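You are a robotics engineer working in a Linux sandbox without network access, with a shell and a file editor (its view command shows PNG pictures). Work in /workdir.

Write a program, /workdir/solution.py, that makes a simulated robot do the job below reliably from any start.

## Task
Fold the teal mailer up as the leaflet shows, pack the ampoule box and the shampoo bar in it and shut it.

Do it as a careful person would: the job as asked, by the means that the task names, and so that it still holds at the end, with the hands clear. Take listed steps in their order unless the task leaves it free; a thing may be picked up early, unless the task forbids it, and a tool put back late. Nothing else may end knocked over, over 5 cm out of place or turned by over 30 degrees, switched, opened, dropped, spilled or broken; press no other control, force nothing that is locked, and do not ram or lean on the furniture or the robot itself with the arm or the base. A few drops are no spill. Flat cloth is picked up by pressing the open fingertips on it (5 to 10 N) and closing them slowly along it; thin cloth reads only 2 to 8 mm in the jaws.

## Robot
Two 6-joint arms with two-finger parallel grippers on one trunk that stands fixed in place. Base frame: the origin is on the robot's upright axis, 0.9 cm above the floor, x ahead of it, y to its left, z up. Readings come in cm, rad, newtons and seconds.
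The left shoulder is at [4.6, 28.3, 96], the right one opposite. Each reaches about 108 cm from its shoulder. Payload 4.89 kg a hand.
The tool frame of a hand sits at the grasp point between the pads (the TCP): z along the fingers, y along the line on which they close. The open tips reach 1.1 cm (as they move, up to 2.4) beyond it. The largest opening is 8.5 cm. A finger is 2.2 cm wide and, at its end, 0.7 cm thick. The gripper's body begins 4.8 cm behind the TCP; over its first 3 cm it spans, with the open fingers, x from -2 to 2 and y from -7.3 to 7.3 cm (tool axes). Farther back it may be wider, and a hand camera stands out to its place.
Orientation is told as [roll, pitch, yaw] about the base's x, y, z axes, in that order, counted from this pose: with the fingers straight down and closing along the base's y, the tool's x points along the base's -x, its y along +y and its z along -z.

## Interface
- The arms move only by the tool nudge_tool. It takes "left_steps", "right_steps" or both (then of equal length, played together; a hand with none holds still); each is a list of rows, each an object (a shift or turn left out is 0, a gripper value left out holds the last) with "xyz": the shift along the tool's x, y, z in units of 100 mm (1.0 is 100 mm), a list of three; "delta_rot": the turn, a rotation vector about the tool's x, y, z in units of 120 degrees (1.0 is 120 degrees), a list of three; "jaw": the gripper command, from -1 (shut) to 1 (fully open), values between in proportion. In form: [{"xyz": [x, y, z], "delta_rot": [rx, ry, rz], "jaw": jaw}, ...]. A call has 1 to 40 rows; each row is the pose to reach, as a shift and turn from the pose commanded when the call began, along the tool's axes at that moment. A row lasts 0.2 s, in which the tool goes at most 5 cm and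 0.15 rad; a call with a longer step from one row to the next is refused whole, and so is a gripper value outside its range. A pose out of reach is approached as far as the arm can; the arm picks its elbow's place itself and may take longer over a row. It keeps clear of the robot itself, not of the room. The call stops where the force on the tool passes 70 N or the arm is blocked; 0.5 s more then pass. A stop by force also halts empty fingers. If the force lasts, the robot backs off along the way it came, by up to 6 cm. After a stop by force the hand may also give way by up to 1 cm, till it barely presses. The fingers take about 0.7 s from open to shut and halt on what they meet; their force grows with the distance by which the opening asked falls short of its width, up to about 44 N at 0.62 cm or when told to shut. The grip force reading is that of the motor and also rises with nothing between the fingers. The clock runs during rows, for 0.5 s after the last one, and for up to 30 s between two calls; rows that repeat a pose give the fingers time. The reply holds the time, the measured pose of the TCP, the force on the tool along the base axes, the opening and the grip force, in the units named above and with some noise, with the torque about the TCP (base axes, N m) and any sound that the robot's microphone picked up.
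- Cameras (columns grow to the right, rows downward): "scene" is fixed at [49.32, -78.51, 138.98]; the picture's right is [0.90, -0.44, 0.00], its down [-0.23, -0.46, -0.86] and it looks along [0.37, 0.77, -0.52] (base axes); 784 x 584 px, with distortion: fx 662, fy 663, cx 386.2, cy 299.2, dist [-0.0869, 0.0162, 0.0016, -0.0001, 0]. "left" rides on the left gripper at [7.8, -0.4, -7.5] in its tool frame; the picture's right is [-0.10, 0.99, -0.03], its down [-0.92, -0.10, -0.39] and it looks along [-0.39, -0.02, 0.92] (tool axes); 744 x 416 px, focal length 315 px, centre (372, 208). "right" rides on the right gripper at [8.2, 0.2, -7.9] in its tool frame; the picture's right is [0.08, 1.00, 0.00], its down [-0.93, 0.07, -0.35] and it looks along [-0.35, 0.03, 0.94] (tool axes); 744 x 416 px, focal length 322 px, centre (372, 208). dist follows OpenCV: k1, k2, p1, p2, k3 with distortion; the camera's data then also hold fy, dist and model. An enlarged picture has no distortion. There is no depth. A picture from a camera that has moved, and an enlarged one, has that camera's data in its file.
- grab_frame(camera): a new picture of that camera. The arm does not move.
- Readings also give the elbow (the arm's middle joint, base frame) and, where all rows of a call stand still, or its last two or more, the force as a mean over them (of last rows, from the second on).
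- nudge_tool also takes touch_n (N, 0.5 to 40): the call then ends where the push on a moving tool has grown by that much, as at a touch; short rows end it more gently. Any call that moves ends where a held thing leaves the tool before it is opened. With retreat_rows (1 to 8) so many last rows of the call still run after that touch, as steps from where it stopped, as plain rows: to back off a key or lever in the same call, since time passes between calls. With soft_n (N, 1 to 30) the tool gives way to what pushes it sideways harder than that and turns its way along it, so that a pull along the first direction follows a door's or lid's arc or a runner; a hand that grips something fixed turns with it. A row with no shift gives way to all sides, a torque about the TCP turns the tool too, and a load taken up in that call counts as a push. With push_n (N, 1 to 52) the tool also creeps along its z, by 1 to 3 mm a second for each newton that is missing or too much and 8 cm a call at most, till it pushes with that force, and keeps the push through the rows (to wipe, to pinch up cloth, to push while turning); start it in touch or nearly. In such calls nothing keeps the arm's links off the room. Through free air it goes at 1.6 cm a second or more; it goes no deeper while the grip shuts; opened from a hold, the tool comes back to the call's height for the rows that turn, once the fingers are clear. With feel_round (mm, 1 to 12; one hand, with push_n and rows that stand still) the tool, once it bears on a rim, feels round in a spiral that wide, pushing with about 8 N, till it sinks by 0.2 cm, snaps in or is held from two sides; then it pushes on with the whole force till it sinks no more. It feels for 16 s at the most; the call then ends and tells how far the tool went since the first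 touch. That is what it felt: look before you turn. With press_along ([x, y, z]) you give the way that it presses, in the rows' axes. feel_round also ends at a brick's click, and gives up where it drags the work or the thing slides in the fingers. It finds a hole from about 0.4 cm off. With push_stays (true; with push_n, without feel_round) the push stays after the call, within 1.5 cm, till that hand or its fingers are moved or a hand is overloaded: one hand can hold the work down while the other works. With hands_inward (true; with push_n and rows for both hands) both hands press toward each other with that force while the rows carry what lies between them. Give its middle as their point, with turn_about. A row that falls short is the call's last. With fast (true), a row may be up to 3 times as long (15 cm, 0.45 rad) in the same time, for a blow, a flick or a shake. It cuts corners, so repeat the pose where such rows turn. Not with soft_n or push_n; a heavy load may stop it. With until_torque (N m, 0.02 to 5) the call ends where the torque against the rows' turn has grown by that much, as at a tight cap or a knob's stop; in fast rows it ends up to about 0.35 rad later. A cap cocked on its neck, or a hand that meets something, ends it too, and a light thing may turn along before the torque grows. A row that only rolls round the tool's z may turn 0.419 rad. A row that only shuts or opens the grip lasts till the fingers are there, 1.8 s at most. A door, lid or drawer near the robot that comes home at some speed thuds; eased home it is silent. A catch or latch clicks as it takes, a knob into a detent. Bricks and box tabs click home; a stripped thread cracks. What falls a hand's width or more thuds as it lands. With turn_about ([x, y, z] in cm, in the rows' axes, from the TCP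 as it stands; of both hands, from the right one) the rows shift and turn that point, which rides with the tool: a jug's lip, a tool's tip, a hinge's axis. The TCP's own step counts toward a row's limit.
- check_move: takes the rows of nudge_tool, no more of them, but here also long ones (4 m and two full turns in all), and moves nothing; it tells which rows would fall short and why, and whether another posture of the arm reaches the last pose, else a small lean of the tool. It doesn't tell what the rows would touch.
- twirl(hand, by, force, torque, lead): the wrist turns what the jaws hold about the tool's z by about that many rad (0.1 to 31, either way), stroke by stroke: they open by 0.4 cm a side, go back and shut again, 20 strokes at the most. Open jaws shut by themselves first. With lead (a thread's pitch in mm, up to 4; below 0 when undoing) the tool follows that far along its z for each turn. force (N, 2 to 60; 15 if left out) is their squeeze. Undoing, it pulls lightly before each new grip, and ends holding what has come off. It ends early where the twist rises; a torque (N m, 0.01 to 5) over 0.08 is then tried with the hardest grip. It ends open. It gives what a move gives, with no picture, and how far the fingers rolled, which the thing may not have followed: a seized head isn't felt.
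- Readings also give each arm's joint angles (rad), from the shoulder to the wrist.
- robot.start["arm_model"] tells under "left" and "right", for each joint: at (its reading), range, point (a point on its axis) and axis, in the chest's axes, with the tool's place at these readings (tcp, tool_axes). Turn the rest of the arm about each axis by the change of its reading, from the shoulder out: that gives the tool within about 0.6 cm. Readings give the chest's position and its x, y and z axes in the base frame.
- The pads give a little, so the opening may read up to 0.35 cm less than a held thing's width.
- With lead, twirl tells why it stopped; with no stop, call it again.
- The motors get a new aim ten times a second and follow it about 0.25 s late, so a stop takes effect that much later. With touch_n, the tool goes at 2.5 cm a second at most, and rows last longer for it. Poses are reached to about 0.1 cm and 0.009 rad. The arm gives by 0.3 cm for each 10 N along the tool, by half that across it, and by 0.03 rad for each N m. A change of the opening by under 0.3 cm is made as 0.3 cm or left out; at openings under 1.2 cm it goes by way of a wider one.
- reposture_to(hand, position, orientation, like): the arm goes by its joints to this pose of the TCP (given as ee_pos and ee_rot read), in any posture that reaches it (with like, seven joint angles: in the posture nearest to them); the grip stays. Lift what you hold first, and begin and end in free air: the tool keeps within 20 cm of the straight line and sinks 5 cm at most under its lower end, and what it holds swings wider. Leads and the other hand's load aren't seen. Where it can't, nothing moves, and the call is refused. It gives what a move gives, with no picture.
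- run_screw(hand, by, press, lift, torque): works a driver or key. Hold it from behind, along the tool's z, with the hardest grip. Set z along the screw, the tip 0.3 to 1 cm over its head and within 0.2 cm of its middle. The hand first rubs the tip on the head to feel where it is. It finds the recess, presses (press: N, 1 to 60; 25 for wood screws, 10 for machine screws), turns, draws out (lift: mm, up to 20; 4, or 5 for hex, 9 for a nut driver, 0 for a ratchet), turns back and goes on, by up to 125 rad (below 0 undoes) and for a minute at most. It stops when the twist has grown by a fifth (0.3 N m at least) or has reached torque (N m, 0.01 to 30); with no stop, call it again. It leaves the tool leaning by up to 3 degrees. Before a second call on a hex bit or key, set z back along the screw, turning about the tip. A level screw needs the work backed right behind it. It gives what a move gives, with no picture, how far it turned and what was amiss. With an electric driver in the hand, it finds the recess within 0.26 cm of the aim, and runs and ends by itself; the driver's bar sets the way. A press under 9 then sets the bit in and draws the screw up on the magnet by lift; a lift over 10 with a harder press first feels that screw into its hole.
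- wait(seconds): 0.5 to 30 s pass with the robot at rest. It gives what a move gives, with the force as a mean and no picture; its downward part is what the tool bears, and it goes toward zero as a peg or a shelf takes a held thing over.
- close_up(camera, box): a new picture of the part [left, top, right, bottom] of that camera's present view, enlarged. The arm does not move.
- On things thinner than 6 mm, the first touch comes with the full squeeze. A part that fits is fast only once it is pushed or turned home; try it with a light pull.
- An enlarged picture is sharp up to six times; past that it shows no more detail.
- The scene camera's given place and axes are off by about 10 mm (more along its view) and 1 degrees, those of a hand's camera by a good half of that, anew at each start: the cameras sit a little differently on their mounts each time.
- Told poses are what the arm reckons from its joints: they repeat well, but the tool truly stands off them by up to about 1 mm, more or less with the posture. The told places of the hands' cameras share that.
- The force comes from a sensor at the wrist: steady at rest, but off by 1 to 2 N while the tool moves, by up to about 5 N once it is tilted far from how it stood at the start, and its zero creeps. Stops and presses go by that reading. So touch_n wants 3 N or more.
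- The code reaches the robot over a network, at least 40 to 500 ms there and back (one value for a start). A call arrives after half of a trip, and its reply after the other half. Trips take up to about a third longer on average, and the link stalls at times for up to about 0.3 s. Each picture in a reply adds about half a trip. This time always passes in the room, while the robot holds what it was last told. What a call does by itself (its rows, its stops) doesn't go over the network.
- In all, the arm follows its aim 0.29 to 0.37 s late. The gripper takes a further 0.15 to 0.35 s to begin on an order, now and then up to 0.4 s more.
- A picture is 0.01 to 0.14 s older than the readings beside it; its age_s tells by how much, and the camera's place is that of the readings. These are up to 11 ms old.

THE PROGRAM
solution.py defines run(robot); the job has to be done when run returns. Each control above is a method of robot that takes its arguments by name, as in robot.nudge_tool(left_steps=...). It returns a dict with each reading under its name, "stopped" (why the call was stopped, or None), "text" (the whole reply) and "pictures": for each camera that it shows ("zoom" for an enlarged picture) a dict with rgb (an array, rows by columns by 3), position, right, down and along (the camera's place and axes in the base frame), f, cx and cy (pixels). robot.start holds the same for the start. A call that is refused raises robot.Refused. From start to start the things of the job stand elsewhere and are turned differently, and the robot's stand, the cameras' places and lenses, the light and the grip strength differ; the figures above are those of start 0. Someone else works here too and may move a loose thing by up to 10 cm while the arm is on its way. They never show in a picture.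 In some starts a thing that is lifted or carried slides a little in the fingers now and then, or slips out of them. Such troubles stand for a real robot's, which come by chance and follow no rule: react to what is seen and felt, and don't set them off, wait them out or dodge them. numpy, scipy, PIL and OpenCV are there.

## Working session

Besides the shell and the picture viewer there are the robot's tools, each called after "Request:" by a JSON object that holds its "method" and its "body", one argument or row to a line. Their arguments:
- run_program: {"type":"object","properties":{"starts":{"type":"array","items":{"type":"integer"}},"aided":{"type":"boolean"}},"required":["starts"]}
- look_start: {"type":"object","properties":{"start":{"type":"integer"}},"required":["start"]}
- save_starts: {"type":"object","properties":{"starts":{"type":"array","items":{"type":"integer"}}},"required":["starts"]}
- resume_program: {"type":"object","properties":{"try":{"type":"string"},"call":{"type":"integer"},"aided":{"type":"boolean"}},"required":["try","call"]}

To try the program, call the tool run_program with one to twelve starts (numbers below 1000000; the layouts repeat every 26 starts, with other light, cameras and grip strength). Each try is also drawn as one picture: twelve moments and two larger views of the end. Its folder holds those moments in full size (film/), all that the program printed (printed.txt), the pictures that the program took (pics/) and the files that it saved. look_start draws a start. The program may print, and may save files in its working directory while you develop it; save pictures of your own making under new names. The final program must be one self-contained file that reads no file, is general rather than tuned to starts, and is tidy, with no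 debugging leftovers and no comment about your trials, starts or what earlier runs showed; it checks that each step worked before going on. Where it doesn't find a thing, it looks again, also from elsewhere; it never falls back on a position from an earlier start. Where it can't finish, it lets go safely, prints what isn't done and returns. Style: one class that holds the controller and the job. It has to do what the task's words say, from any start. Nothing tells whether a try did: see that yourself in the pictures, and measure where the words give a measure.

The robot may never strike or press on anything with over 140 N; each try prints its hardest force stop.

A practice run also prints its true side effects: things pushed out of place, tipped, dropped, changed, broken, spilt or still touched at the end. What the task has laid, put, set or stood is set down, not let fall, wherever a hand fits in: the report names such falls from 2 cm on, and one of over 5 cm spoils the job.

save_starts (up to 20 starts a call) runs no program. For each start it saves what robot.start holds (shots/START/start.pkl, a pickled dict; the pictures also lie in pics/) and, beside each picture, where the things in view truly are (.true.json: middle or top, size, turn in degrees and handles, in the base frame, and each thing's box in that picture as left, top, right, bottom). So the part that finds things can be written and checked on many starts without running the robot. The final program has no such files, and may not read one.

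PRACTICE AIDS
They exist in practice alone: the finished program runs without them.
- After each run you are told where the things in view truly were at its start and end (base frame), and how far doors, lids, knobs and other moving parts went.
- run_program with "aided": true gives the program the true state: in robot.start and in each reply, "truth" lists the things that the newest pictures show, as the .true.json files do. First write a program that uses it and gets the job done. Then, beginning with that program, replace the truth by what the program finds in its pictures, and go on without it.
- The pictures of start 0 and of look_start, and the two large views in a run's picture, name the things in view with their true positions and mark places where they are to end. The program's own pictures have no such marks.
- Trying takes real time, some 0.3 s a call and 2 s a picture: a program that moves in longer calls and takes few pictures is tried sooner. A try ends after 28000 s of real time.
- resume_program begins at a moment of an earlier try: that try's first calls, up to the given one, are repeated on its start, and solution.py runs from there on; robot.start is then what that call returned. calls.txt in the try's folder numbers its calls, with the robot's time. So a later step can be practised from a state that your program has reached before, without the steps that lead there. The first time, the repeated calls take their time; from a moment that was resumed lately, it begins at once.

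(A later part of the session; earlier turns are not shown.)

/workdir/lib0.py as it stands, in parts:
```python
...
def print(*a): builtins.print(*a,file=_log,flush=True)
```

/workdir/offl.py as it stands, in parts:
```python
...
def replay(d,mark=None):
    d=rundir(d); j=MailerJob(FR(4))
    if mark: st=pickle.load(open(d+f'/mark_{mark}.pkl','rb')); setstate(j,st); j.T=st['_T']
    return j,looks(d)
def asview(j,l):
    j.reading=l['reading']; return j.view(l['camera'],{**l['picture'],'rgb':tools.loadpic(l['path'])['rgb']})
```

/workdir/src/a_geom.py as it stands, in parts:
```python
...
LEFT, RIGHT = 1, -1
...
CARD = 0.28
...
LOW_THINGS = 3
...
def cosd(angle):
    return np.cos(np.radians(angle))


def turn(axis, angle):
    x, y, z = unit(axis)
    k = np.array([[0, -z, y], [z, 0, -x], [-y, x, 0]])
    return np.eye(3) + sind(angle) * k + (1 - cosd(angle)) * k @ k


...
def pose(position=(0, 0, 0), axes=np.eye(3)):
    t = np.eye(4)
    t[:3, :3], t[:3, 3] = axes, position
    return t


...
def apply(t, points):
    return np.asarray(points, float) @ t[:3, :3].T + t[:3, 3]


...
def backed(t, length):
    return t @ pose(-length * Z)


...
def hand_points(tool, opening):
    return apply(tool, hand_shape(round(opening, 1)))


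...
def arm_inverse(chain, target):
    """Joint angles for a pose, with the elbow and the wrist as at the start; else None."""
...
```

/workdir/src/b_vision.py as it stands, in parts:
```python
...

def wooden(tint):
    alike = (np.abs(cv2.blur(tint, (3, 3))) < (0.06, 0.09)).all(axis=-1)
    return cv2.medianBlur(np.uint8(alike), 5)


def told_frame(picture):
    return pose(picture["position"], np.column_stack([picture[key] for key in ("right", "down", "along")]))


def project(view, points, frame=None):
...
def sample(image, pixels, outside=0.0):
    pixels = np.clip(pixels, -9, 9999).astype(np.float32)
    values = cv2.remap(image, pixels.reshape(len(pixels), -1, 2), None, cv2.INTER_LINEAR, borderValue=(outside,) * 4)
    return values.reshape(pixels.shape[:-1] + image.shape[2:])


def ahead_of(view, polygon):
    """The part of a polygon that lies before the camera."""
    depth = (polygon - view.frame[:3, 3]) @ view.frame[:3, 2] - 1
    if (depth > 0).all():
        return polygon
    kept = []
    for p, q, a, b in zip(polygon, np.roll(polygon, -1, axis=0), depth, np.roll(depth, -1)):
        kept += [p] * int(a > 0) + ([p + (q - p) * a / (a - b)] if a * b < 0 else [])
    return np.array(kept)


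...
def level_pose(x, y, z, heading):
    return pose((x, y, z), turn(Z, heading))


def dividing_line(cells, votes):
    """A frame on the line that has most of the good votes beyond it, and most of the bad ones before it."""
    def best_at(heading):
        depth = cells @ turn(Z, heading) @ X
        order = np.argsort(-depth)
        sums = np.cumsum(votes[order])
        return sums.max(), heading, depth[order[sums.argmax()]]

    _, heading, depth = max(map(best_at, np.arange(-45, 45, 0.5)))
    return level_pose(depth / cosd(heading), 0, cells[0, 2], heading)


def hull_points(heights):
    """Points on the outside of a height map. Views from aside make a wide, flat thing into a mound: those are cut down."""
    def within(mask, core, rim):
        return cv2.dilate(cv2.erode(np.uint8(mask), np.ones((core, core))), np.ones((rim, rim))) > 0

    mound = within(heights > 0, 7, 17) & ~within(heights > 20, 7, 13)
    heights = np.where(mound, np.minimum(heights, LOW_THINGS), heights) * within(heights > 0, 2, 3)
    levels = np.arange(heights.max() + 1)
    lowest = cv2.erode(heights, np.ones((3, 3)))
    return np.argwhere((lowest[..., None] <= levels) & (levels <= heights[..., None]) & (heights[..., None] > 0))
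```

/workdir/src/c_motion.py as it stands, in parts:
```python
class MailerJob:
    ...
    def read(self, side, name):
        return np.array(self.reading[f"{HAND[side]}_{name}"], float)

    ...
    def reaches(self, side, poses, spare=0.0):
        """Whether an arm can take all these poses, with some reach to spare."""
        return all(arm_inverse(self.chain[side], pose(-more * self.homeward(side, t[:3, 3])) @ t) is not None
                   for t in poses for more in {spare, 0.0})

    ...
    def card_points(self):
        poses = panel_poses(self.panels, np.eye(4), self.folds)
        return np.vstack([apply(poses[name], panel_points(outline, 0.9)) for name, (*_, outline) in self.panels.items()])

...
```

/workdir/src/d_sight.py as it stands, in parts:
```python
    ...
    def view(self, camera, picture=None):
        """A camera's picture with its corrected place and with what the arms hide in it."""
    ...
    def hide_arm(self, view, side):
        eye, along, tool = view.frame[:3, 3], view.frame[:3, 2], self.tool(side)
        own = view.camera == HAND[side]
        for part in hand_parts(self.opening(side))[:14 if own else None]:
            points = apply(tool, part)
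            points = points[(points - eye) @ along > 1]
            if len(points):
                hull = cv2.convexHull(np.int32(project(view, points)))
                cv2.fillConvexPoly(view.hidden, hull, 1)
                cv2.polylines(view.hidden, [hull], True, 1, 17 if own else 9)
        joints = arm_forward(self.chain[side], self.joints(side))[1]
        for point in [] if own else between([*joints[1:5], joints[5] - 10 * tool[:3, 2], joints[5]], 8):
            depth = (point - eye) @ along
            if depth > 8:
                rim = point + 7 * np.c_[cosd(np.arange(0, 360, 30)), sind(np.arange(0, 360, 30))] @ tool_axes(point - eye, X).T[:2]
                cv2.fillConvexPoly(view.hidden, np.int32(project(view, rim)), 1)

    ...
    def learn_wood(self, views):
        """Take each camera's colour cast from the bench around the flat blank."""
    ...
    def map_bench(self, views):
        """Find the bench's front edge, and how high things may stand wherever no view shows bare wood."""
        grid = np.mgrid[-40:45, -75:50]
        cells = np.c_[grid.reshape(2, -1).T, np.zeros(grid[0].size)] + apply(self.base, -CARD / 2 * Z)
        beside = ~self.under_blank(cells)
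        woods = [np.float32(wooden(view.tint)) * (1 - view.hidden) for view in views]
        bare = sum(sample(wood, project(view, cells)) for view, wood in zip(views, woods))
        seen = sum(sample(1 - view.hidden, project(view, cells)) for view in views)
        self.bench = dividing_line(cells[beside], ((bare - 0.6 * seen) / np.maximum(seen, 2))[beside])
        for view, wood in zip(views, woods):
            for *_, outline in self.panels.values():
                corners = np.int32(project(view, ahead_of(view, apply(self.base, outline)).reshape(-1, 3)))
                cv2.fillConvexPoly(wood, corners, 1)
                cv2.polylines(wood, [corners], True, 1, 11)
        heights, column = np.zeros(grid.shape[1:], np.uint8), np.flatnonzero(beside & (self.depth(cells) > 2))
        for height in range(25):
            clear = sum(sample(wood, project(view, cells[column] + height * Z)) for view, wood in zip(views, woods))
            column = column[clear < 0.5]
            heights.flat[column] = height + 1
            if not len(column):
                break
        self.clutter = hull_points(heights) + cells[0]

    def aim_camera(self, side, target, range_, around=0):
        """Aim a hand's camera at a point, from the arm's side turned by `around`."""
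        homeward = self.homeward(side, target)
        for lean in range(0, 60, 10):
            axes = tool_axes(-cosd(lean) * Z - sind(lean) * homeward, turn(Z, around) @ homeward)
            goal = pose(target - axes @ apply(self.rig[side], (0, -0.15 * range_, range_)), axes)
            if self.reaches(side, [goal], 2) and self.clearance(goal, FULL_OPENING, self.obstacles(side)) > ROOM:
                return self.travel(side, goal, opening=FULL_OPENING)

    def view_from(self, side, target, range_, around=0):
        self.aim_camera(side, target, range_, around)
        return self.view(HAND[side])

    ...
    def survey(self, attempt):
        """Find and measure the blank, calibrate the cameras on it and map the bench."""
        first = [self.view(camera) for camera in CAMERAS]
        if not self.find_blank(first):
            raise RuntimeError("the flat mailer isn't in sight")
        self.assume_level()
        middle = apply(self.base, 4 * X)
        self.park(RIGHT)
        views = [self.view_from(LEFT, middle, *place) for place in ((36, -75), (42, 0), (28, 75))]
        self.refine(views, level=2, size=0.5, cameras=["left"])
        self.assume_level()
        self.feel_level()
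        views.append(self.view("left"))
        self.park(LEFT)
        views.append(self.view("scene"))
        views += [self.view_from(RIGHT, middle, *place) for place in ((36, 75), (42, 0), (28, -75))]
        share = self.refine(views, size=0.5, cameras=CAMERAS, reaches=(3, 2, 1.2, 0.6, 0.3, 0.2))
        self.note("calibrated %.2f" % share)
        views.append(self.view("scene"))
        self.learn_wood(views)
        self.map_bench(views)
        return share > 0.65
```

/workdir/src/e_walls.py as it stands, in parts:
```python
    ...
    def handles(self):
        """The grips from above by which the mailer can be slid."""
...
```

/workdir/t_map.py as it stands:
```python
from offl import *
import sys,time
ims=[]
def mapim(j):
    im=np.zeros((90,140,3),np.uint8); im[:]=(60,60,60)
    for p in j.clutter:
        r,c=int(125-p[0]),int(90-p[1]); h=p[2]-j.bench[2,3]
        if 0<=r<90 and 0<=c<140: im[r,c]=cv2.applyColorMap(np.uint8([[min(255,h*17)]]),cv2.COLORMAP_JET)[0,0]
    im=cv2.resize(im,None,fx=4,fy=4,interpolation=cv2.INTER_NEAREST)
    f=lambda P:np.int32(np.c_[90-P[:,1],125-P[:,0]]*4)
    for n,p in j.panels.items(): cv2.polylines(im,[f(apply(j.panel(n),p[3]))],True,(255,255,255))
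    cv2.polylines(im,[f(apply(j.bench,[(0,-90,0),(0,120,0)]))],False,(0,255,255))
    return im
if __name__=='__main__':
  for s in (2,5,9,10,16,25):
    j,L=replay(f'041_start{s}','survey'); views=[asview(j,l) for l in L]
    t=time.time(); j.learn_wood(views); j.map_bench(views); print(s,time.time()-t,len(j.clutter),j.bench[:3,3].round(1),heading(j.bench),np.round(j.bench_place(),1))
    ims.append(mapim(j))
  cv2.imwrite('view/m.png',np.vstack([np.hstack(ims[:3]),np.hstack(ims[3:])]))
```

Request:
{"method": "run_program", "body": {
  "starts": [4,25,2,16],
  "aided": true
}}

```text
start 4: the program ran to its end; ended at 234 s after 134 calls; force stops 0; side effects: none; picture: runs/042_start4/film.png
truly, at the start (base frame, cm): teal mailer middle [74.2, 13.7, 78.0], turned -92.0 degrees; ampoule box middle [93.2, -12.1, 79.6], turned -48.0 degrees; teal mailer inside top [74.6, 13.6, 78.1], turned -92.0 degrees; shampoo bar middle [78.0, -14.4, 79.6], turned -22.0 degrees; teal mailer left front ear middle [66.1, 25.2, 78.0], turned to -0.0 degrees (shut 90.0, open 0.0); teal mailer left wall top middle [74.9, 29.8, 78.0], turned to 0.0 degrees (shut 90.0, open 0.0); teal mailer left inner wall middle [75.1, 33.4, 78.0], turned to 0.0 degrees (shut 90.0, open 0.0); teal mailer left outer wall middle [74.7, 26.1, 78.0], turned to -0.0 degrees (shut 90.0, open 0.0); teal mailer front wall middle [65.5, 14.0, 78.0], turned to 0.0 degrees (shut 90.0, open 0.0); teal mailer left back ear middle [83.3, 24.5, 78.0], turned to 0.0 degrees (shut 90.0, open 0.0); teal mailer back wall middle [82.9, 13.3, 78.0], turned to -0.0 degrees (shut 90.0, open 0.0); teal mailer left lid wing middle [91.9, 23.3, 78.0], turned to 0.0 degrees (shut 90.0, open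 0.0); teal mailer right front ear middle [65.1, 2.8, 78.0], turned to -0.0 degrees (shut 90.0, open 0.0); teal mailer right outer wall middle [73.7, 1.2, 78.0], turned to -0.0 degrees (shut 90.0, open 0.0); teal mailer lid middle [91.5, 12.9, 78.0], turned to -0.0 degrees (shut 90.0, open 0.0); teal mailer right back ear middle [82.3, 2.1, 78.0], turned to 0.0 degrees (shut 90.0, open 0.0)
truly, at the end (base frame, cm): teal mailer middle [68.9, 12.9, 78.0], turned -81.0 degrees; ampoule box middle [93.2, -12.1, 79.6], turned -48.0 degrees; teal mailer inside top [69.3, 13.0, 78.1], turned -81.0 degrees; shampoo bar middle [78.0, -14.5, 79.6], turned -22.0 degrees; teal mailer right lid wing middle [77.0, 3.6, 89.8], turned to 0.2 degrees (shut 90.0, open 0.0); teal mailer left lid wing middle [73.7, 24.3, 89.8], turned to 0.1 degrees (shut 90.0, open 0.0); teal mailer right inner wall middle [72.0, -6.6, 78.0], turned to 0.0 degrees (shut 90.0, open 0.0); teal mailer left inner wall middle [65.8, 32.4, 78.1], turned to -0.0 degrees (shut 90.0, open 0.0); teal mailer left front ear middle [61.1, 23.0, 81.1], turned to -10.8 degrees (shut 90.0, open 0.0); teal mailer left wall top middle [66.4, 28.9, 78.0], turned to 0.0 degrees (shut 90.0, open 0.0); teal mailer right wall top middle [71.4, -3.0, 78.0], turned to 0.1 degrees (shut 90.0, open 0.0); teal mailer right front ear middle [64.6, 1.0, 81.1], turned to -10.8 degrees (shut 90.0, open 0.0); teal mailer right back ear middle [76.6, 2.9, 81.1], turned to -8.4 degrees (shut 90.0, open 0.0); teal mailer left outer wall middle [66.9, 25.3, 78.0], turned to 0.6 degrees (shut 90.0, open 0.0); teal mailer left back ear middle [72.5, 24.8, 81.2], turned to 6.5 degrees (shut 90.0, open 0.0); teal mailer right outer wall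 middle [70.9, 0.6, 78.0], turned to 0.2 degrees (shut 90.0, open 0.0)
truly, parts that move: teal mailer left front ear turns from 90 (shut) to 0 (open) degrees: -0 at the start, -24.2 to -0 on the way, -10.8 at the end; teal mailer left wall top turns from 90 (shut) to 0 (open) degrees: 0 at the start, 0 to 0 on the way, 0 at the end; teal mailer left inner wall turns from 90 (shut) to 0 (open) degrees: 0 at the start, 0 to 0 on the way, -0 at the end; teal mailer left outer wall turns from 90 (shut) to 0 (open) degrees: -0 at the start, -0 to 2.1 on the way, 0.6 at the end; teal mailer front wall turns from 90 (shut) to 0 (open) degrees: 0 at the start, 0 to 145.2 on the way, 84.8 at the end; teal mailer left back ear turns from 90 (shut) to 0 (open) degrees: 0 at the start, -18.9 to 117.1 on the way, 6.5 at the end; teal mailer back wall turns from 90 (shut) to 0 (open) degrees: -0 at the start, -0.1 to 145.1 on the way, 84.6 at the end; teal mailer left lid wing turns from 90 (shut) to 0 (open) degrees: 0 at the start, 0 to 0.1 on the way, 0.1 at the end

start 25: the program ran to its end; ended at 116 s after 58 calls; force stops 0; side effects: order box is still touched; order box right side is still touched; picture: runs/042_start25/film.png
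truly, at the start (base frame, cm): teal mailer middle [77.8, 43.6, 78.9], turned -66.0 degrees; ampoule box middle [93.5, 13.4, 80.6], turned -73.0 degrees; teal mailer inside top [78.2, 43.8, 79.1], turned -66.0 degrees; shampoo bar middle [81.5, 4.3, 80.7], turned 148.0 degrees; teal mailer left front ear middle [64.7, 51.1, 78.9], turned to -0.0 degrees (shut 90.0, open 0.0); teal mailer front wall middle [69.5, 40.0, 78.9], turned to 0.0 degrees (shut 90.0, open 0.0); teal mailer right front ear middle [74.6, 28.9, 78.9], turned to -0.0 degrees (shut 90.0, open 0.0); teal mailer left outer wall middle [72.5, 55.6, 78.9], turned to -0.0 degrees (shut 90.0, open 0.0); teal mailer left wall top middle [71.1, 58.8, 78.9], turned to 0.0 degrees (shut 90.0, open 0.0); teal mailer left inner wall middle [69.7, 62.0, 78.9], turned to 0.0 degrees (shut 90.0, open 0.0)
truly, at the end (base frame, cm): teal mailer middle [77.9, 43.6, 78.9], turned -66.0 degrees; ampoule box middle [93.5, 13.4, 80.6], turned -73.0 degrees; teal mailer inside top [78.3, 43.8, 79.1], turned -66.0 degrees; shampoo bar middle [81.5, 4.3, 80.7], turned 148.0 degrees; teal mailer right outer wall middle [83.1, 31.6, 78.9], turned to -0.0 degrees (shut 90.0, open 0.0); teal mailer right front ear middle [74.6, 28.9, 78.9], turned to 0.0 degrees (shut 90.0, open 0.0); teal mailer right wall top middle [84.6, 28.4, 78.9], turned to 0.0 degrees (shut 90.0, open 0.0); teal mailer front wall middle [69.6, 40.0, 78.9], turned to 0.0 degrees (shut 90.0, open 0.0); teal mailer right back ear middle [90.9, 36.1, 78.9], turned to 0.0 degrees (shut 90.0, open 0.0); teal mailer right inner wall middle [85.9, 25.3, 78.9], turned to -0.0 degrees (shut 90.0, open 0.0); teal mailer back wall middle [86.1, 47.3,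 78.9], turned to -0.0 degrees (shut 90.0, open 0.0); teal mailer left inner wall middle [69.8, 62.0, 78.9], turned to -0.0 degrees (shut 90.0, open 0.0); teal mailer left wall top middle [71.2, 58.9, 78.9], turned to -0.0 degrees (shut 90.0, open 0.0); teal mailer left outer wall middle [72.6, 55.6, 78.9], turned to -0.0 degrees (shut 90.0, open 0.0); teal mailer left front ear middle [64.9, 51.2, 78.9], turned to 0.0 degrees (shut 90.0, open 0.0); teal mailer right lid wing middle [98.7, 40.6, 78.9], turned to 0.0 degrees (shut 90.0, open 0.0)
truly, parts that move: teal mailer left front ear turns from 90 (shut) to 0 (open) degrees: -0 at the start, -0 to -0 on the way, 0 at the end; teal mailer front wall turns from 90 (shut) to 0 (open) degrees: 0 at the start, 0 to 0 on the way, 0 at the end; teal mailer right front ear turns from 90 (shut) to 0 (open) degrees: -0 at the start, -0 to -0 on the way, 0 at the end; teal mailer left outer wall turns from 90 (shut) to 0 (open) degrees: -0 at the start, -0 to -0 on the way, -0 at the end; teal mailer left wall top turns from 90 (shut) to 0 (open) degrees: 0 at the start, 0 to 0 on the way, -0 at the end; teal mailer left inner wall turns from 90 (shut) to 0 (open) degrees: 0 at the start, 0 to 0 on the way, -0 at the end; teal mailer back wall turns from 90 (shut) to 0 (open) degrees: -0 at the start, -0 to -0 on the way, -0 at the end; teal mailer left back ear turns from 90 (shut) to 0 (open) degrees: 0 at the start, 0 to 115.1 on the way, 62.8 at the end
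FAILED raise_front ()

start 2: the program ran to its end; ended at 218 s after 113 calls; force stops 0; side effects: none; picture: runs/042_start2/film.png
truly, at the start (base frame, cm): teal mailer middle [72.0, 35.1, 78.5], turned -51.0 degrees; ampoule box middle [96.9, 0.9, 80.0], turned -171.0 degrees; teal mailer inside top [72.3, 35.3, 78.6], turned -51.0 degrees; shampoo bar middle [85.7, -8.1, 80.3], turned 66.0 degrees; teal mailer left front ear middle [57.6, 39.1, 78.5], turned to -0.0 degrees (shut 90.0, open 0.0); teal mailer left outer wall middle [63.5, 45.7, 78.5], turned to -0.0 degrees (shut 90.0, open 0.0); teal mailer left wall top middle [61.1, 48.6, 78.5], turned to 0.0 degrees (shut 90.0, open 0.0); teal mailer left inner wall middle [58.8, 51.5, 78.5], turned to 0.0 degrees (shut 90.0, open 0.0); teal mailer front wall middle [65.2, 29.6, 78.5], turned to 0.0 degrees (shut 90.0, open 0.0); teal mailer left back ear middle [71.2, 50.0, 78.5], turned to 0.0 degrees (shut 90.0, open 0.0); teal mailer back wall middle [78.9, 40.6, 78.5], turned to -0.0 degrees (shut 90.0, open 0.0); teal mailer right front ear middle [72.9, 20.2, 78.5], turned to -0.0 degrees (shut 90.0, open 0.0); teal mailer left lid wing middle [78.4, 55.0, 78.5], turned to 0.0 degrees (shut 90.0, open 0.0); teal mailer right outer wall middle [80.5, 24.5, 78.5], turned to -0.0 degrees (shut 90.0, open 0.0)
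truly, at the end (base frame, cm): teal mailer middle [64.4, 28.7, 78.5], turned -77.0 degrees; ampoule box middle [96.9, 0.9, 80.0], turned -171.0 degrees; teal mailer inside top [64.7, 28.8, 78.6], turned -77.0 degrees; shampoo bar middle [85.7, -8.1, 80.3], turned 66.0 degrees; teal mailer right lid wing middle [73.7, 19.0, 90.5], turned to 0.1 degrees (shut 90.0, open 0.0); teal mailer right inner wall middle [69.2, 8.2, 78.5], turned to 0.0 degrees (shut 90.0, open 0.0); teal mailer right wall top middle [68.4, 11.8, 78.5], turned to 0.1 degrees (shut 90.0, open 0.0); teal mailer left lid wing middle [68.3, 41.5, 90.5], turned to 0.0 degrees (shut 90.0, open 0.0); teal mailer left inner wall middle [59.5, 49.2, 78.6], turned to 0.1 degrees (shut 90.0, open 0.0); teal mailer right back ear middle [73.1, 18.3, 81.7], turned to -7.3 degrees (shut 90.0, open 0.0); teal mailer left front ear middle [55.6, 39.0, 81.7], turned to -11.5 degrees (shut 90.0, open 0.0); teal mailer right front ear middle [61.2, 15.5, 81.7], turned to -11.5 degrees (shut 90.0, open 0.0); teal mailer left wall top middle [60.3, 45.6, 78.5], turned to 0.2 degrees (shut 90.0, open 0.0); teal mailer right outer wall middle [67.5, 15.5, 78.5], turned to 0.0 degrees (shut 90.0, open 0.0); teal mailer left outer wall middle [61.2, 41.9, 78.5], turned to 0.6 degrees (shut 90.0, open 0.0); teal mailer left back ear middle [66.8, 41.7, 81.8], turned to 8.7 degrees (shut 90.0, open 0.0)
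truly, parts that move: teal mailer left front ear turns from 90 (shut) to 0 (open) degrees: -0 at the start, -25.5 to -0 on the way, -11.5 at the end; teal mailer left outer wall turns from 90 (shut) to 0 (open) degrees: -0 at the start, -0 to 1.5 on the way, 0.6 at the end; teal mailer left wall top turns from 90 (shut) to 0 (open) degrees: 0 at the start, 0 to 0.2 on the way, 0.2 at the end; teal mailer left inner wall turns from 90 (shut) to 0 (open) degrees: 0 at the start, 0 to 0.1 on the way, 0.1 at the end; teal mailer front wall turns from 90 (shut) to 0 (open) degrees: 0 at the start, 0 to 145.7 on the way, 85.4 at the end; teal mailer left back ear turns from 90 (shut) to 0 (open) degrees: 0 at the start, -17.7 to 115.1 on the way, 8.7 at the end; teal mailer back wall turns from 90 (shut) to 0 (open) degrees: -0 at the start, -0 to 144.4 on the way, 83.1 at the end; teal mailer right front ear turns from 90 (shut) to 0 (open) degrees: -0 at the start, -25.5 to 0.2 on the way, -11.5 at the end

start 16: the program ran to its end; ended at 134 s after 70 calls; force stops 0; side effects: order box is still touched; order box right side is still touched; picture: runs/042_start16/film.png
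truly, at the start (base frame, cm): teal mailer middle [75.7, 0.5, 77.7], turned -65.0 degrees; ampoule box middle [83.0, -44.8, 79.3], turned 160.0 degrees; teal mailer inside top [76.1, 0.7, 77.8], turned -65.0 degrees; shampoo bar middle [70.0, -34.4, 79.3], turned -175.0 degrees; teal mailer left front ear middle [62.2, 7.5, 77.7], turned to -0.0 degrees (shut 90.0, open 0.0); teal mailer left outer wall middle [70.0, 12.6, 77.7], turned to -0.0 degrees (shut 90.0, open 0.0); teal mailer left wall top middle [68.4, 16.0, 77.7], turned to -0.0 degrees (shut 90.0, open 0.0); teal mailer front wall middle [67.2, -3.5, 77.7], turned to 0.0 degrees (shut 90.0, open 0.0); teal mailer left inner wall middle [66.7, 19.5, 77.7], turned to 0.0 degrees (shut 90.0, open 0.0); kit board middle [78.5, -37.1, 77.9], turned -105.0 degrees; teal mailer left back ear middle [78.9, 15.4, 77.7], turned to 0.0 degrees (shut 90.0, open 0.0); teal mailer right front ear middle [72.5, -14.4, 77.7], turned to -0.0 degrees (shut 90.0, open 0.0); rubber stamp middle [82.7, -53.8, 81.4], turned -84.0 degrees; teal mailer back wall middle [84.3, 4.6, 77.7], turned to -0.0 degrees (shut 90.0, open 0.0); teal mailer right outer wall middle [81.5, -11.5, 77.7], turned to -0.0 degrees (shut 90.0, open 0.0); teal mailer right inner wall middle [84.7, -18.4, 77.7], turned to 0.0 degrees (shut 90.0, open 0.0)
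truly, at the end (base frame, cm): teal mailer middle [75.9, 0.5, 77.7], turned -65.0 degrees; ampoule box middle [83.0, -44.8, 79.3], turned 160.0 degrees; teal mailer inside top [76.3, 0.7, 77.8], turned -65.0 degrees; shampoo bar middle [70.0, -34.4, 79.3], turned -175.0 degrees; teal mailer right outer wall middle [81.5, -11.6, 77.7], turned to -0.0 degrees (shut 90.0, open 0.0); teal mailer right back ear middle [89.4, -6.5, 77.7], turned to 0.0 degrees (shut 90.0, open 0.0); teal mailer right wall top middle [83.2, -15.0, 77.7], turned to 0.0 degrees (shut 90.0, open 0.0); teal mailer back wall middle [84.4, 4.5, 77.7], turned to 0.0 degrees (shut 90.0, open 0.0); teal mailer right front ear middle [72.6, -14.4, 77.7], turned to 0.0 degrees (shut 90.0, open 0.0); teal mailer front wall middle [67.4, -3.5, 77.7], turned to 0.0 degrees (shut 90.0, open 0.0); teal mailer right inner wall middle [84.8, -18.5, 77.7], turned to -0.0 degrees (shut 90.0, open 0.0); teal mailer left inner wall middle [67.0, 19.5, 77.7], turned to -0.0 degrees (shut 90.0, open 0.0); teal mailer right lid wing middle [97.6, -1.8, 77.7], turned to 0.0 degrees (shut 90.0, open 0.0); teal mailer left wall top middle [68.6, 16.1, 77.7], turned to 0.0 degrees (shut 90.0, open 0.0); teal mailer lid middle [92.8, 8.5, 77.7], turned to -0.0 degrees (shut 90.0, open 0.0); teal mailer left back ear middle [79.9, 13.9, 80.1], turned to 68.6 degrees (shut 90.0, open 0.0)
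truly, parts that move: teal mailer left front ear turns from 90 (shut) to 0 (open) degrees: -0 at the start, -0 to -0 on the way, -0 at the end; teal mailer left outer wall turns from 90 (shut) to 0 (open) degrees: -0 at the start, -0 to -0 on the way, -0 at the end; teal mailer left wall top turns from 90 (shut) to 0 (open) degrees: -0 at the start, -0 to -0 on the way, 0 at the end; teal mailer front wall turns from 90 (shut) to 0 (open) degrees: 0 at the start, 0 to 0 on the way, 0 at the end; teal mailer left inner wall turns from 90 (shut) to 0 (open) degrees: 0 at the start, 0 to 0 on the way, -0 at the end; teal mailer left back ear turns from 90 (shut) to 0 (open) degrees: 0 at the start, 0 to 124.3 on the way, 68.6 at the end; teal mailer right front ear turns from 90 (shut) to 0 (open) degrees: -0 at the start, -0 to -0 on the way, 0 at the end; teal mailer back wall turns from 90 (shut) to 0 (open) degrees: -0 at the start, -0 to -0 on the way, 0 at the end
FAILED raise_front ()
```

```bash
cd /workdir && cut -c1-170 runs/042_start2/log.txt; for s in 25 16; do echo; cut -c1-200 runs/042_start$s/log.txt | grep -v "look 0.[89]" ; done
```

```text
50 #11 calibrated 0.94  | e(-0.03,-0.06,-0.00,-0.2)
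50 #12 == survey() 0 True  | e(-0.03,-0.06,-0.00,-0.2)
[20.31166144 10.74888934  6.90321086] [20.2, 10.7, 0.3]
MARK survey 52.5
60 #15 look 0.92  | e(-0.02,-0.01,-0.00,-0.3)
65 #18 look 0.91 R[-1,-5,35]o6.4 | e(-0.01,-0.03,-0.00,-0.2)
77 #18 edge [-0.06 -0.01 -0.02] R[-1,-5,35]o6.4 | e(-0.01,-0.03,-0.00,-0.2)
84 #18 lifted R[0,-4,34]o6.4 | e(-0.09,0.03,-0.00,-0.2) Lbe=53
86 #21 look 0.87 R[0,-5,35]o6.4 | e(-0.02,0.03,-0.00,-0.3) Lbe=22(22)
97 #21 pushed R[0,-5,35]o6.4 | e(-0.02,0.03,-0.00,-0.3) Lbe=115
104 #24 look 0.90 R[2,-2,34]o6.4 | e(-0.02,-0.00,-0.00,-0.3)
104 #24 == raise_handle() 0 True R[2,-2,34]o6.4 | e(-0.02,-0.00,-0.00,-0.3)
MARK handle 105.4
105 #24 carry -8 -4 -20 R[1,-2,35]o6.4 | e(-0.02,-0.00,-0.00,-0.3)
118 #27 look 0.92  | e(-0.01,-0.04,-0.00,0.4) Lbe=64(66)
134 #30 look 0.95  | e(0.05,-0.03,-0.00,0.0)
140 #33 look 0.94  | e(0.05,-0.03,-0.00,0.1)
144 #36 look 0.92 R[-6,-3,35]o0.0 | e(0.06,-0.04,-0.00,0.1)
168 #36 pushed L[-5,-2,7]o0.0 R[0,1,33]o0.0 | e(-0.16,-0.07,-0.00,0.1) front=146 Lfe=-26 Rfe=-26
175 #39 look 0.94 R[0,1,33]o0.0 | e(0.00,-0.02,-0.00,-0.0) front=139(139) Lfe=-14(-13) Lbe=64(64)
175 #39 == raise_front() 0 True R[0,1,33]o0.0 | e(0.00,-0.02,-0.00,-0.0)
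MARK front 176.4
186 #42 look 0.72  | e(0.00,0.01,-0.00,0.0) Lfe=-12(-14) Rfe=-12(-4)
194 #42 half  | e(0.03,0.10,-0.10,0.0) tilt1 front=86(140) back=57 Lbe=32(64)
207 #42 over L[4,3,6]o0.3 | e(0.38,0.19,-0.30,1.0) tilt2 back=144 Lbe=-18 Lo=2
217 #45 look 0.69  | e(-0.03,-0.01,-0.00,0.4) Lbe=9(9) Rbe=-7(-8)
217 #45 == raise_back() 0 True  | e(-0.03,-0.01,-0.00,0.4)
MARK back 218.4

50 #11 calibrated 0.93 R[-4,2,1]o8.5 | e(-0.11,-0.01,0.03,-0.1)
50 #12 == survey() 0 True R[-4,2,1]o8.5 | e(-0.11,-0.01,0.03,-0.1)
[20.0864363  11.79232856  6.36613779] [19.8, 11.7, 0.3]
MARK survey 52.5
78 #18 edge [ 0.08 -0.09  0.05] R[-9,-4,35]o6.2 | e(-0.01,-0.06,0.03,-0.0)
85 #18 lifted R[-8,-3,34]o6.2 | e(-0.10,-0.02,0.03,-0.0) Lbe=54
96 #21 pushed R[-6,-2,35]o6.3 | e(-0.06,-0.04,0.03,-0.1) Lbe=115
103 #24 == raise_handle() 0 True R[-7,-2,35]o6.3 | e(-0.03,-0.02,0.03,-0.1)
MARK handle 104.5
104 #24 == raise_front() 0 EXC there is no free place on the bench to work on the mailer arrange<raise_front R[-6,-1,35]o6.3 | e(-0.03,-0.02,0.03,-0.1)

50 #11 calibrated 0.93  | e(0.03,0.02,-0.02,0.4)
50 #12 == survey() 0 True  | e(0.03,0.02,-0.02,0.4)
[19.74258215 11.86131618  7.00072851] [19.6, 11.8, 0.3]
MARK survey 53.3
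81 #18 edge [ 0.08 -0.04 -0.05] R[-7,-3,35]o6.4 | e(-0.04,0.04,-0.02,0.5)
89 #18 lifted R[-6,-3,35]o6.4 | e(-0.04,0.04,-0.02,0.5) Lbe=7
90 #21 == raise_handle() 0 False R[-6,-4,34]o6.4 | e(0.03,0.03,-0.02,0.3)
102 #21 edge [-0.   -0.04 -0.02] R[-5,-2,34]o6.4 | e(0.03,0.03,-0.02,0.3)
110 #21 lifted R[-5,-2,34]o6.4 | e(-0.06,0.07,-0.02,0.3) Lbe=70
123 #24 pushed R[-4,-2,34]o6.3 | e(0.01,0.05,-0.02,0.1) Lbe=124
130 #27 == raise_handle() 1 True R[-5,-2,34]o6.3 | e(0.01,0.06,-0.02,0.2)
MARK handle 132.3
132 #27 == raise_front() 0 EXC there is no free place on the bench to work on the mailer arrange<raise_front R[-4,-2,34]o6.3 | e(0.01,0.06,-0.02,0.2)
```

```bash
cd /workdir && cat > t2.py <<'E'
from offl import *
from t_map import mapim
ims=[]
for s in (25,16,2):
    j,L=replay(f'042_start{s}','handle'); ims.append(mapim(j))
    for side,h in j.handles(): print(s,arm_inverse(j.chain[side],j.base@h),arm_inverse(j.chain[side],j.base@backed(h,7)))
    print(cKDTree(j.clutter).query(apply(j.base,j.card_points()))[0].min(),len(j.clutter))
cv2.imwrite('view/m.png',np.hstack(ims))
E
python3 t2.py
```

```text
25 [-0.52999815  0.72600818  1.63163981  2.67811771  1.09913373  0.04370607] [-0.58037626  0.58150631  1.69200491  2.56902443  1.08385772 -0.01039689]
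3.142385573949806 4627
16 [0.17149172 0.75944305 1.61869689 2.85387954 1.49433748 0.68937004] [0.16286832 0.60082092 1.70698977 2.78294772 1.49039028 0.68167944]
18.892667301379582 414
2 [-0.43298485  0.55340486  2.04630046  3.05435319  1.25455102  0.39262807] [-0.47800351  0.36319551  2.12201793  2.92614061  1.23505606  0.34979112]
6.066432149823641 4646
```

View /workdir/view/m.png

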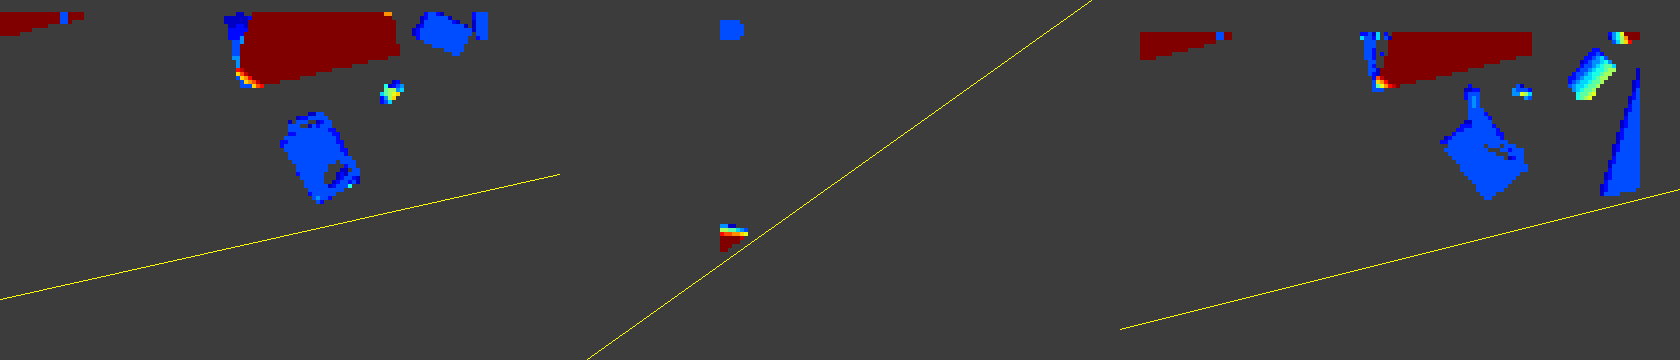

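```bash
cd /workdir && python3 - <<'E'
p='src/b_vision.py'; s=open(p).read()
a=s.index('def dividing_line'); b=s.index('def hull_points')
s=s[:a]+'''def dividing_line(cells, votes):
    """A frame on the line that has the best votes just beyond it, and the worst ones just before it."""
    def best_at(heading):
        bins = np.int32(2 * cells @ turn(Z, heading) @ X + 200)
        step = np.convolve(np.bincount(bins, votes), np.repeat([1, -1], 16), "same")
        return step.max(), heading, (step.argmax() - 200) / 2

    _, heading, depth = max(map(best_at, np.arange(-45, 45, 0.5)))
    return level_pose(depth / cosd(heading), 0, cells[0, 2], heading)


'''+s[b:]
open(p,'w').write(s)
E
sed -i 's/apply(j.panel(n),p\[3\])/apply(j.base@j.panel(n),p[3])/' t_map.py
cat > t2.py <<'E'
from offl import *
from t_map import mapim
ims=[]
for d in ['042_start16','042_start25','042_start4','041_start9','041_start10','041_start5']:
    j,L=replay(d,'survey'); views=[asview(j,l) for l in L[3:12]]
    j.learn_wood(views); j.map_bench(views); print(d,j.bench[:3,3].round(1),heading(j.bench)); ims.append(mapim(j))
cv2.imwrite('view/m.png',np.vstack([np.hstack(ims[:3]),np.hstack(ims[3:])]))
E
python3 t2.py
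```

```text
042_start16 [62.2  0.  77.5] -8.5
042_start25 [69.7  0.  78.8] 12.5
042_start4 [64.4  0.  77.8] 9.5
041_start9 [62.   0.  77.5] -1.5000000000000002
041_start10 [68.5  0.  77.4] 7.0
041_start5 [61.4  0.  78.7] 6.5
```

View /workdir/view/m.png

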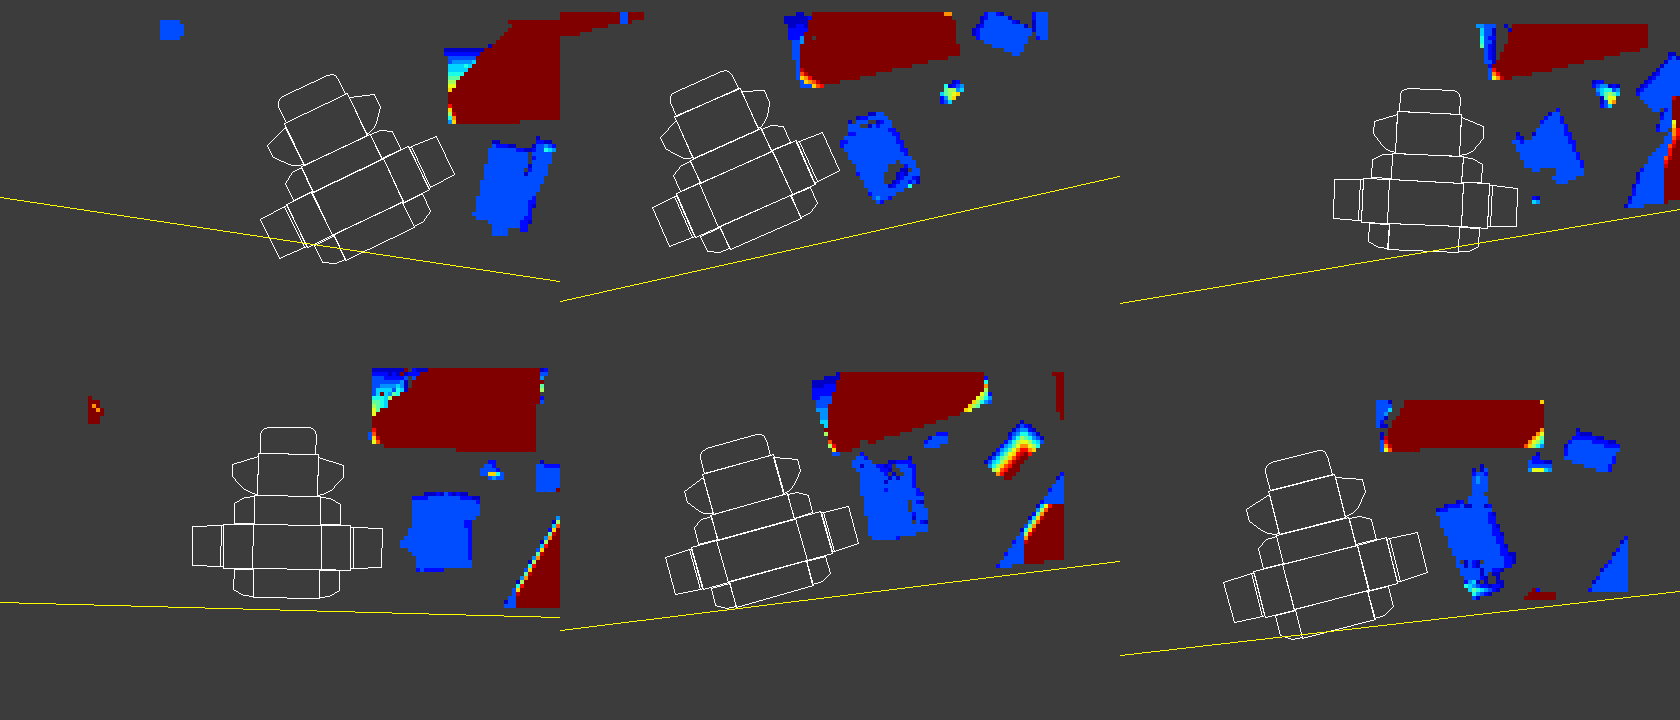

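```bash
cd /workdir && python3 - <<'E'
p='src/b_vision.py'; s=open(p).read()
a=s.index('def wooden'); b=s.index('def told_frame')
s=s[:a]+'''def bare_wood(view):
    """Where a view shows the bench; white paper has much the same tint, but is brighter."""
    alike = (np.abs(cv2.blur(view.tint, (3, 3))) < (0.06, 0.09)).all(axis=-1) & (view.hidden == 0)
    bright = view.rgb.sum(axis=-1)
    usual = np.median(bright[alike]) if alike.any() else 0
    return np.float32(cv2.medianBlur(np.uint8(alike & (bright < 1.3 * usual)), 5))


'''+s[b:]
a=s.index('def hull_points')
s=s[:a]+'''def hull_points(heights):
    """Points on the outside of a height map. Views from aside make a wide, flat thing into a mound: those are levelled."""
    def within(mask, core, rim):
        return cv2.dilate(cv2.erode(np.uint8(mask), np.ones((core, core))), np.ones((rim, rim))) > 0

    taken = ~within(~within(heights > 0, 3, 3), 5, 5)
    heights = taken * np.where(within(taken, 7, 17) & ~within(heights > 20, 7, 13), LOW_THINGS, heights)
    levels = np.arange(heights.max() + 1)
    lowest = cv2.erode(heights, np.ones((3, 3)))
    return np.argwhere((lowest[..., None] <= levels) & (levels <= heights[..., None]) & taken[..., None])
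'''
open(p,'w').write(s)
p='src/d_sight.py'; s=open(p).read()
a=s.index('        woods = [np.float32'); b=s.index('    def aim_camera')
s=s[:a]+'''        woods = [bare_wood(view) for view in views]

        def count(images, points):
            return sum(sample(image, project(view, points)) for view, image in zip(views, images))

        seen = count([1 - view.hidden for view in views], cells)
        self.bench = dividing_line(cells[beside], ((count(woods, cells) - 0.6 * seen) / np.maximum(seen, 2))[beside])
        for (view, wood), (*_, outline) in itertools.product(zip(views, woods), self.panels.values()):
            corners = ahead_of(view, apply(self.base, outline))
            if len(corners):
                paint(wood, project(view, corners), 5)
        taken = beside & (self.depth(cells) > 2) & (seen > 0.5) & (count(woods, cells) < 0.51 * seen)
        solid = np.cumprod([taken] + [count(woods, cells + height * Z) < 0.5 for height in range(1, 25)], axis=0)
        self.clutter = hull_points(np.uint8(solid.sum(axis=0)).reshape(grid.shape[1:])) + cells[0]

'''+s[b:]
s=s.replace('''                hull = cv2.convexHull(np.int32(project(view, points)))
                cv2.fillConvexPoly(view.hidden, hull, 1)
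                cv2.polylines(view.hidden, [hull], True, 1, 17 if own else 9)
''','''                paint(view.hidden, project(view, points), 8 if own else 4)
''').replace("cv2.fillConvexPoly(view.hidden, np.int32(project(view, rim)), 1)","paint(view.hidden, project(view, rim))")
s=s.replace('''        views.append(self.view("scene"))
        self.learn_wood(views)
''','''        views += [self.view_from(RIGHT, middle - 36 * Y, 36, 0), self.view("scene")]
        self.learn_wood(views)
''')
open(p,'w').write(s)
p='src/b_vision.py'; s=open(p).read()
s=s.replace('''def ahead_of(''','''def paint(image, pixels, rim=0):
    """Fill the hull of the pixels, and so many more around it."""
    hull = cv2.convexHull(np.int32(np.round(pixels)))
    cv2.fillConvexPoly(image, hull, 1)
    cv2.polylines(image, [hull], True, 1, 2 * rim + 1)


def ahead_of(''')
open(p,'w').write(s)
E
cat >> offl.py <<'E'
class Got(Exception): pass
def needs_of(j,step,*a):
    def f(needs,inside=(),outside=()): raise Got(needs,inside,outside)
    j.arrange=f
    try: step(*a,0)
    except Got as g: return g.args
    finally: del j.arrange
E
python3 t2.py; cat > t3.py <<'E'
from offl import *
j,L=replay('042_start25','handle'); needs,ins,outs=needs_of(j,j.raise_front)
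card, clutter = j.card_points()[::2], cKDTree(j.clutter); hands = np.vstack([hand_points(t, 4.0)[::5] for poses in needs.values() for t in poses])
for h in range(-60,21,10):
    row=[]
    for al in range(20,46,3):
        B=j.bench@level_pose(0,al,CARD/2,h); B=pose(j.bench[:3,0]*(-.8-j.depth(apply(B,outs)).max()))@B
        row.append(''.join(c if not ok else '.' for c,ok in zip('iLRch',[(j.depth(apply(B,[(-4,0,0),(0,5,0),(0,-5,0)]))>.75).all(),j.reaches(1,B@np.array(needs[1]),2.5),j.reaches(-1,B@np.array(needs[-1]),2.5),clutter.query(apply(B,card))[0].min()>2.5,clutter.query(apply(B,hands))[0].min()>2.5])))
    print(h,*row)
E
python3 t3.py
```

```text
042_start16 [62.2  0.  77.5] -8.5
042_start25 [69.7  0.  78.8] 12.5
042_start4 [64.4  0.  77.8] 9.5
041_start9 [62.   0.  77.5] -1.5000000000000002
041_start10 [68.5  0.  77.4] 7.0
041_start5 [61.4  0.  78.7] 6.5
-60 i..c. i..c. i..c. i..c. i..c. i..c. i..c. i..c. i....
-50 i..ch i..c. i..c. i..c. i..c. i..c. i..c. i..c. i.R..
-40 ...ch ...c. ...c. ...c. ...c. ...c. ...c. ..Rc. ..R..
-30 ...ch ...ch ...c. ...c. ...c. ...c. ..Rc. ..R.. ..R..
-20 ...ch ...ch ...ch ...c. ..Rc. ..Rc. ..R.. ..R.. ..R..
-10 ...ch ..Rch ..Rch ..Rc. ..Rc. ..Rc. ..R.. ..R.. ..R..
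0 ..Rch ..Rch ..Rch ..Rc. ..Rc. ..Rc. ..Rc. ..R.. ..R..
10 ..Rch ..Rch ..Rch ..Rc. ..Rc. ..Rc. ..Rc. ..R.. ..R..
20 ..Rch ..Rch ..Rch ..Rc. ..Rc. ..Rc. ..Rc. ..R.. ..R..
```

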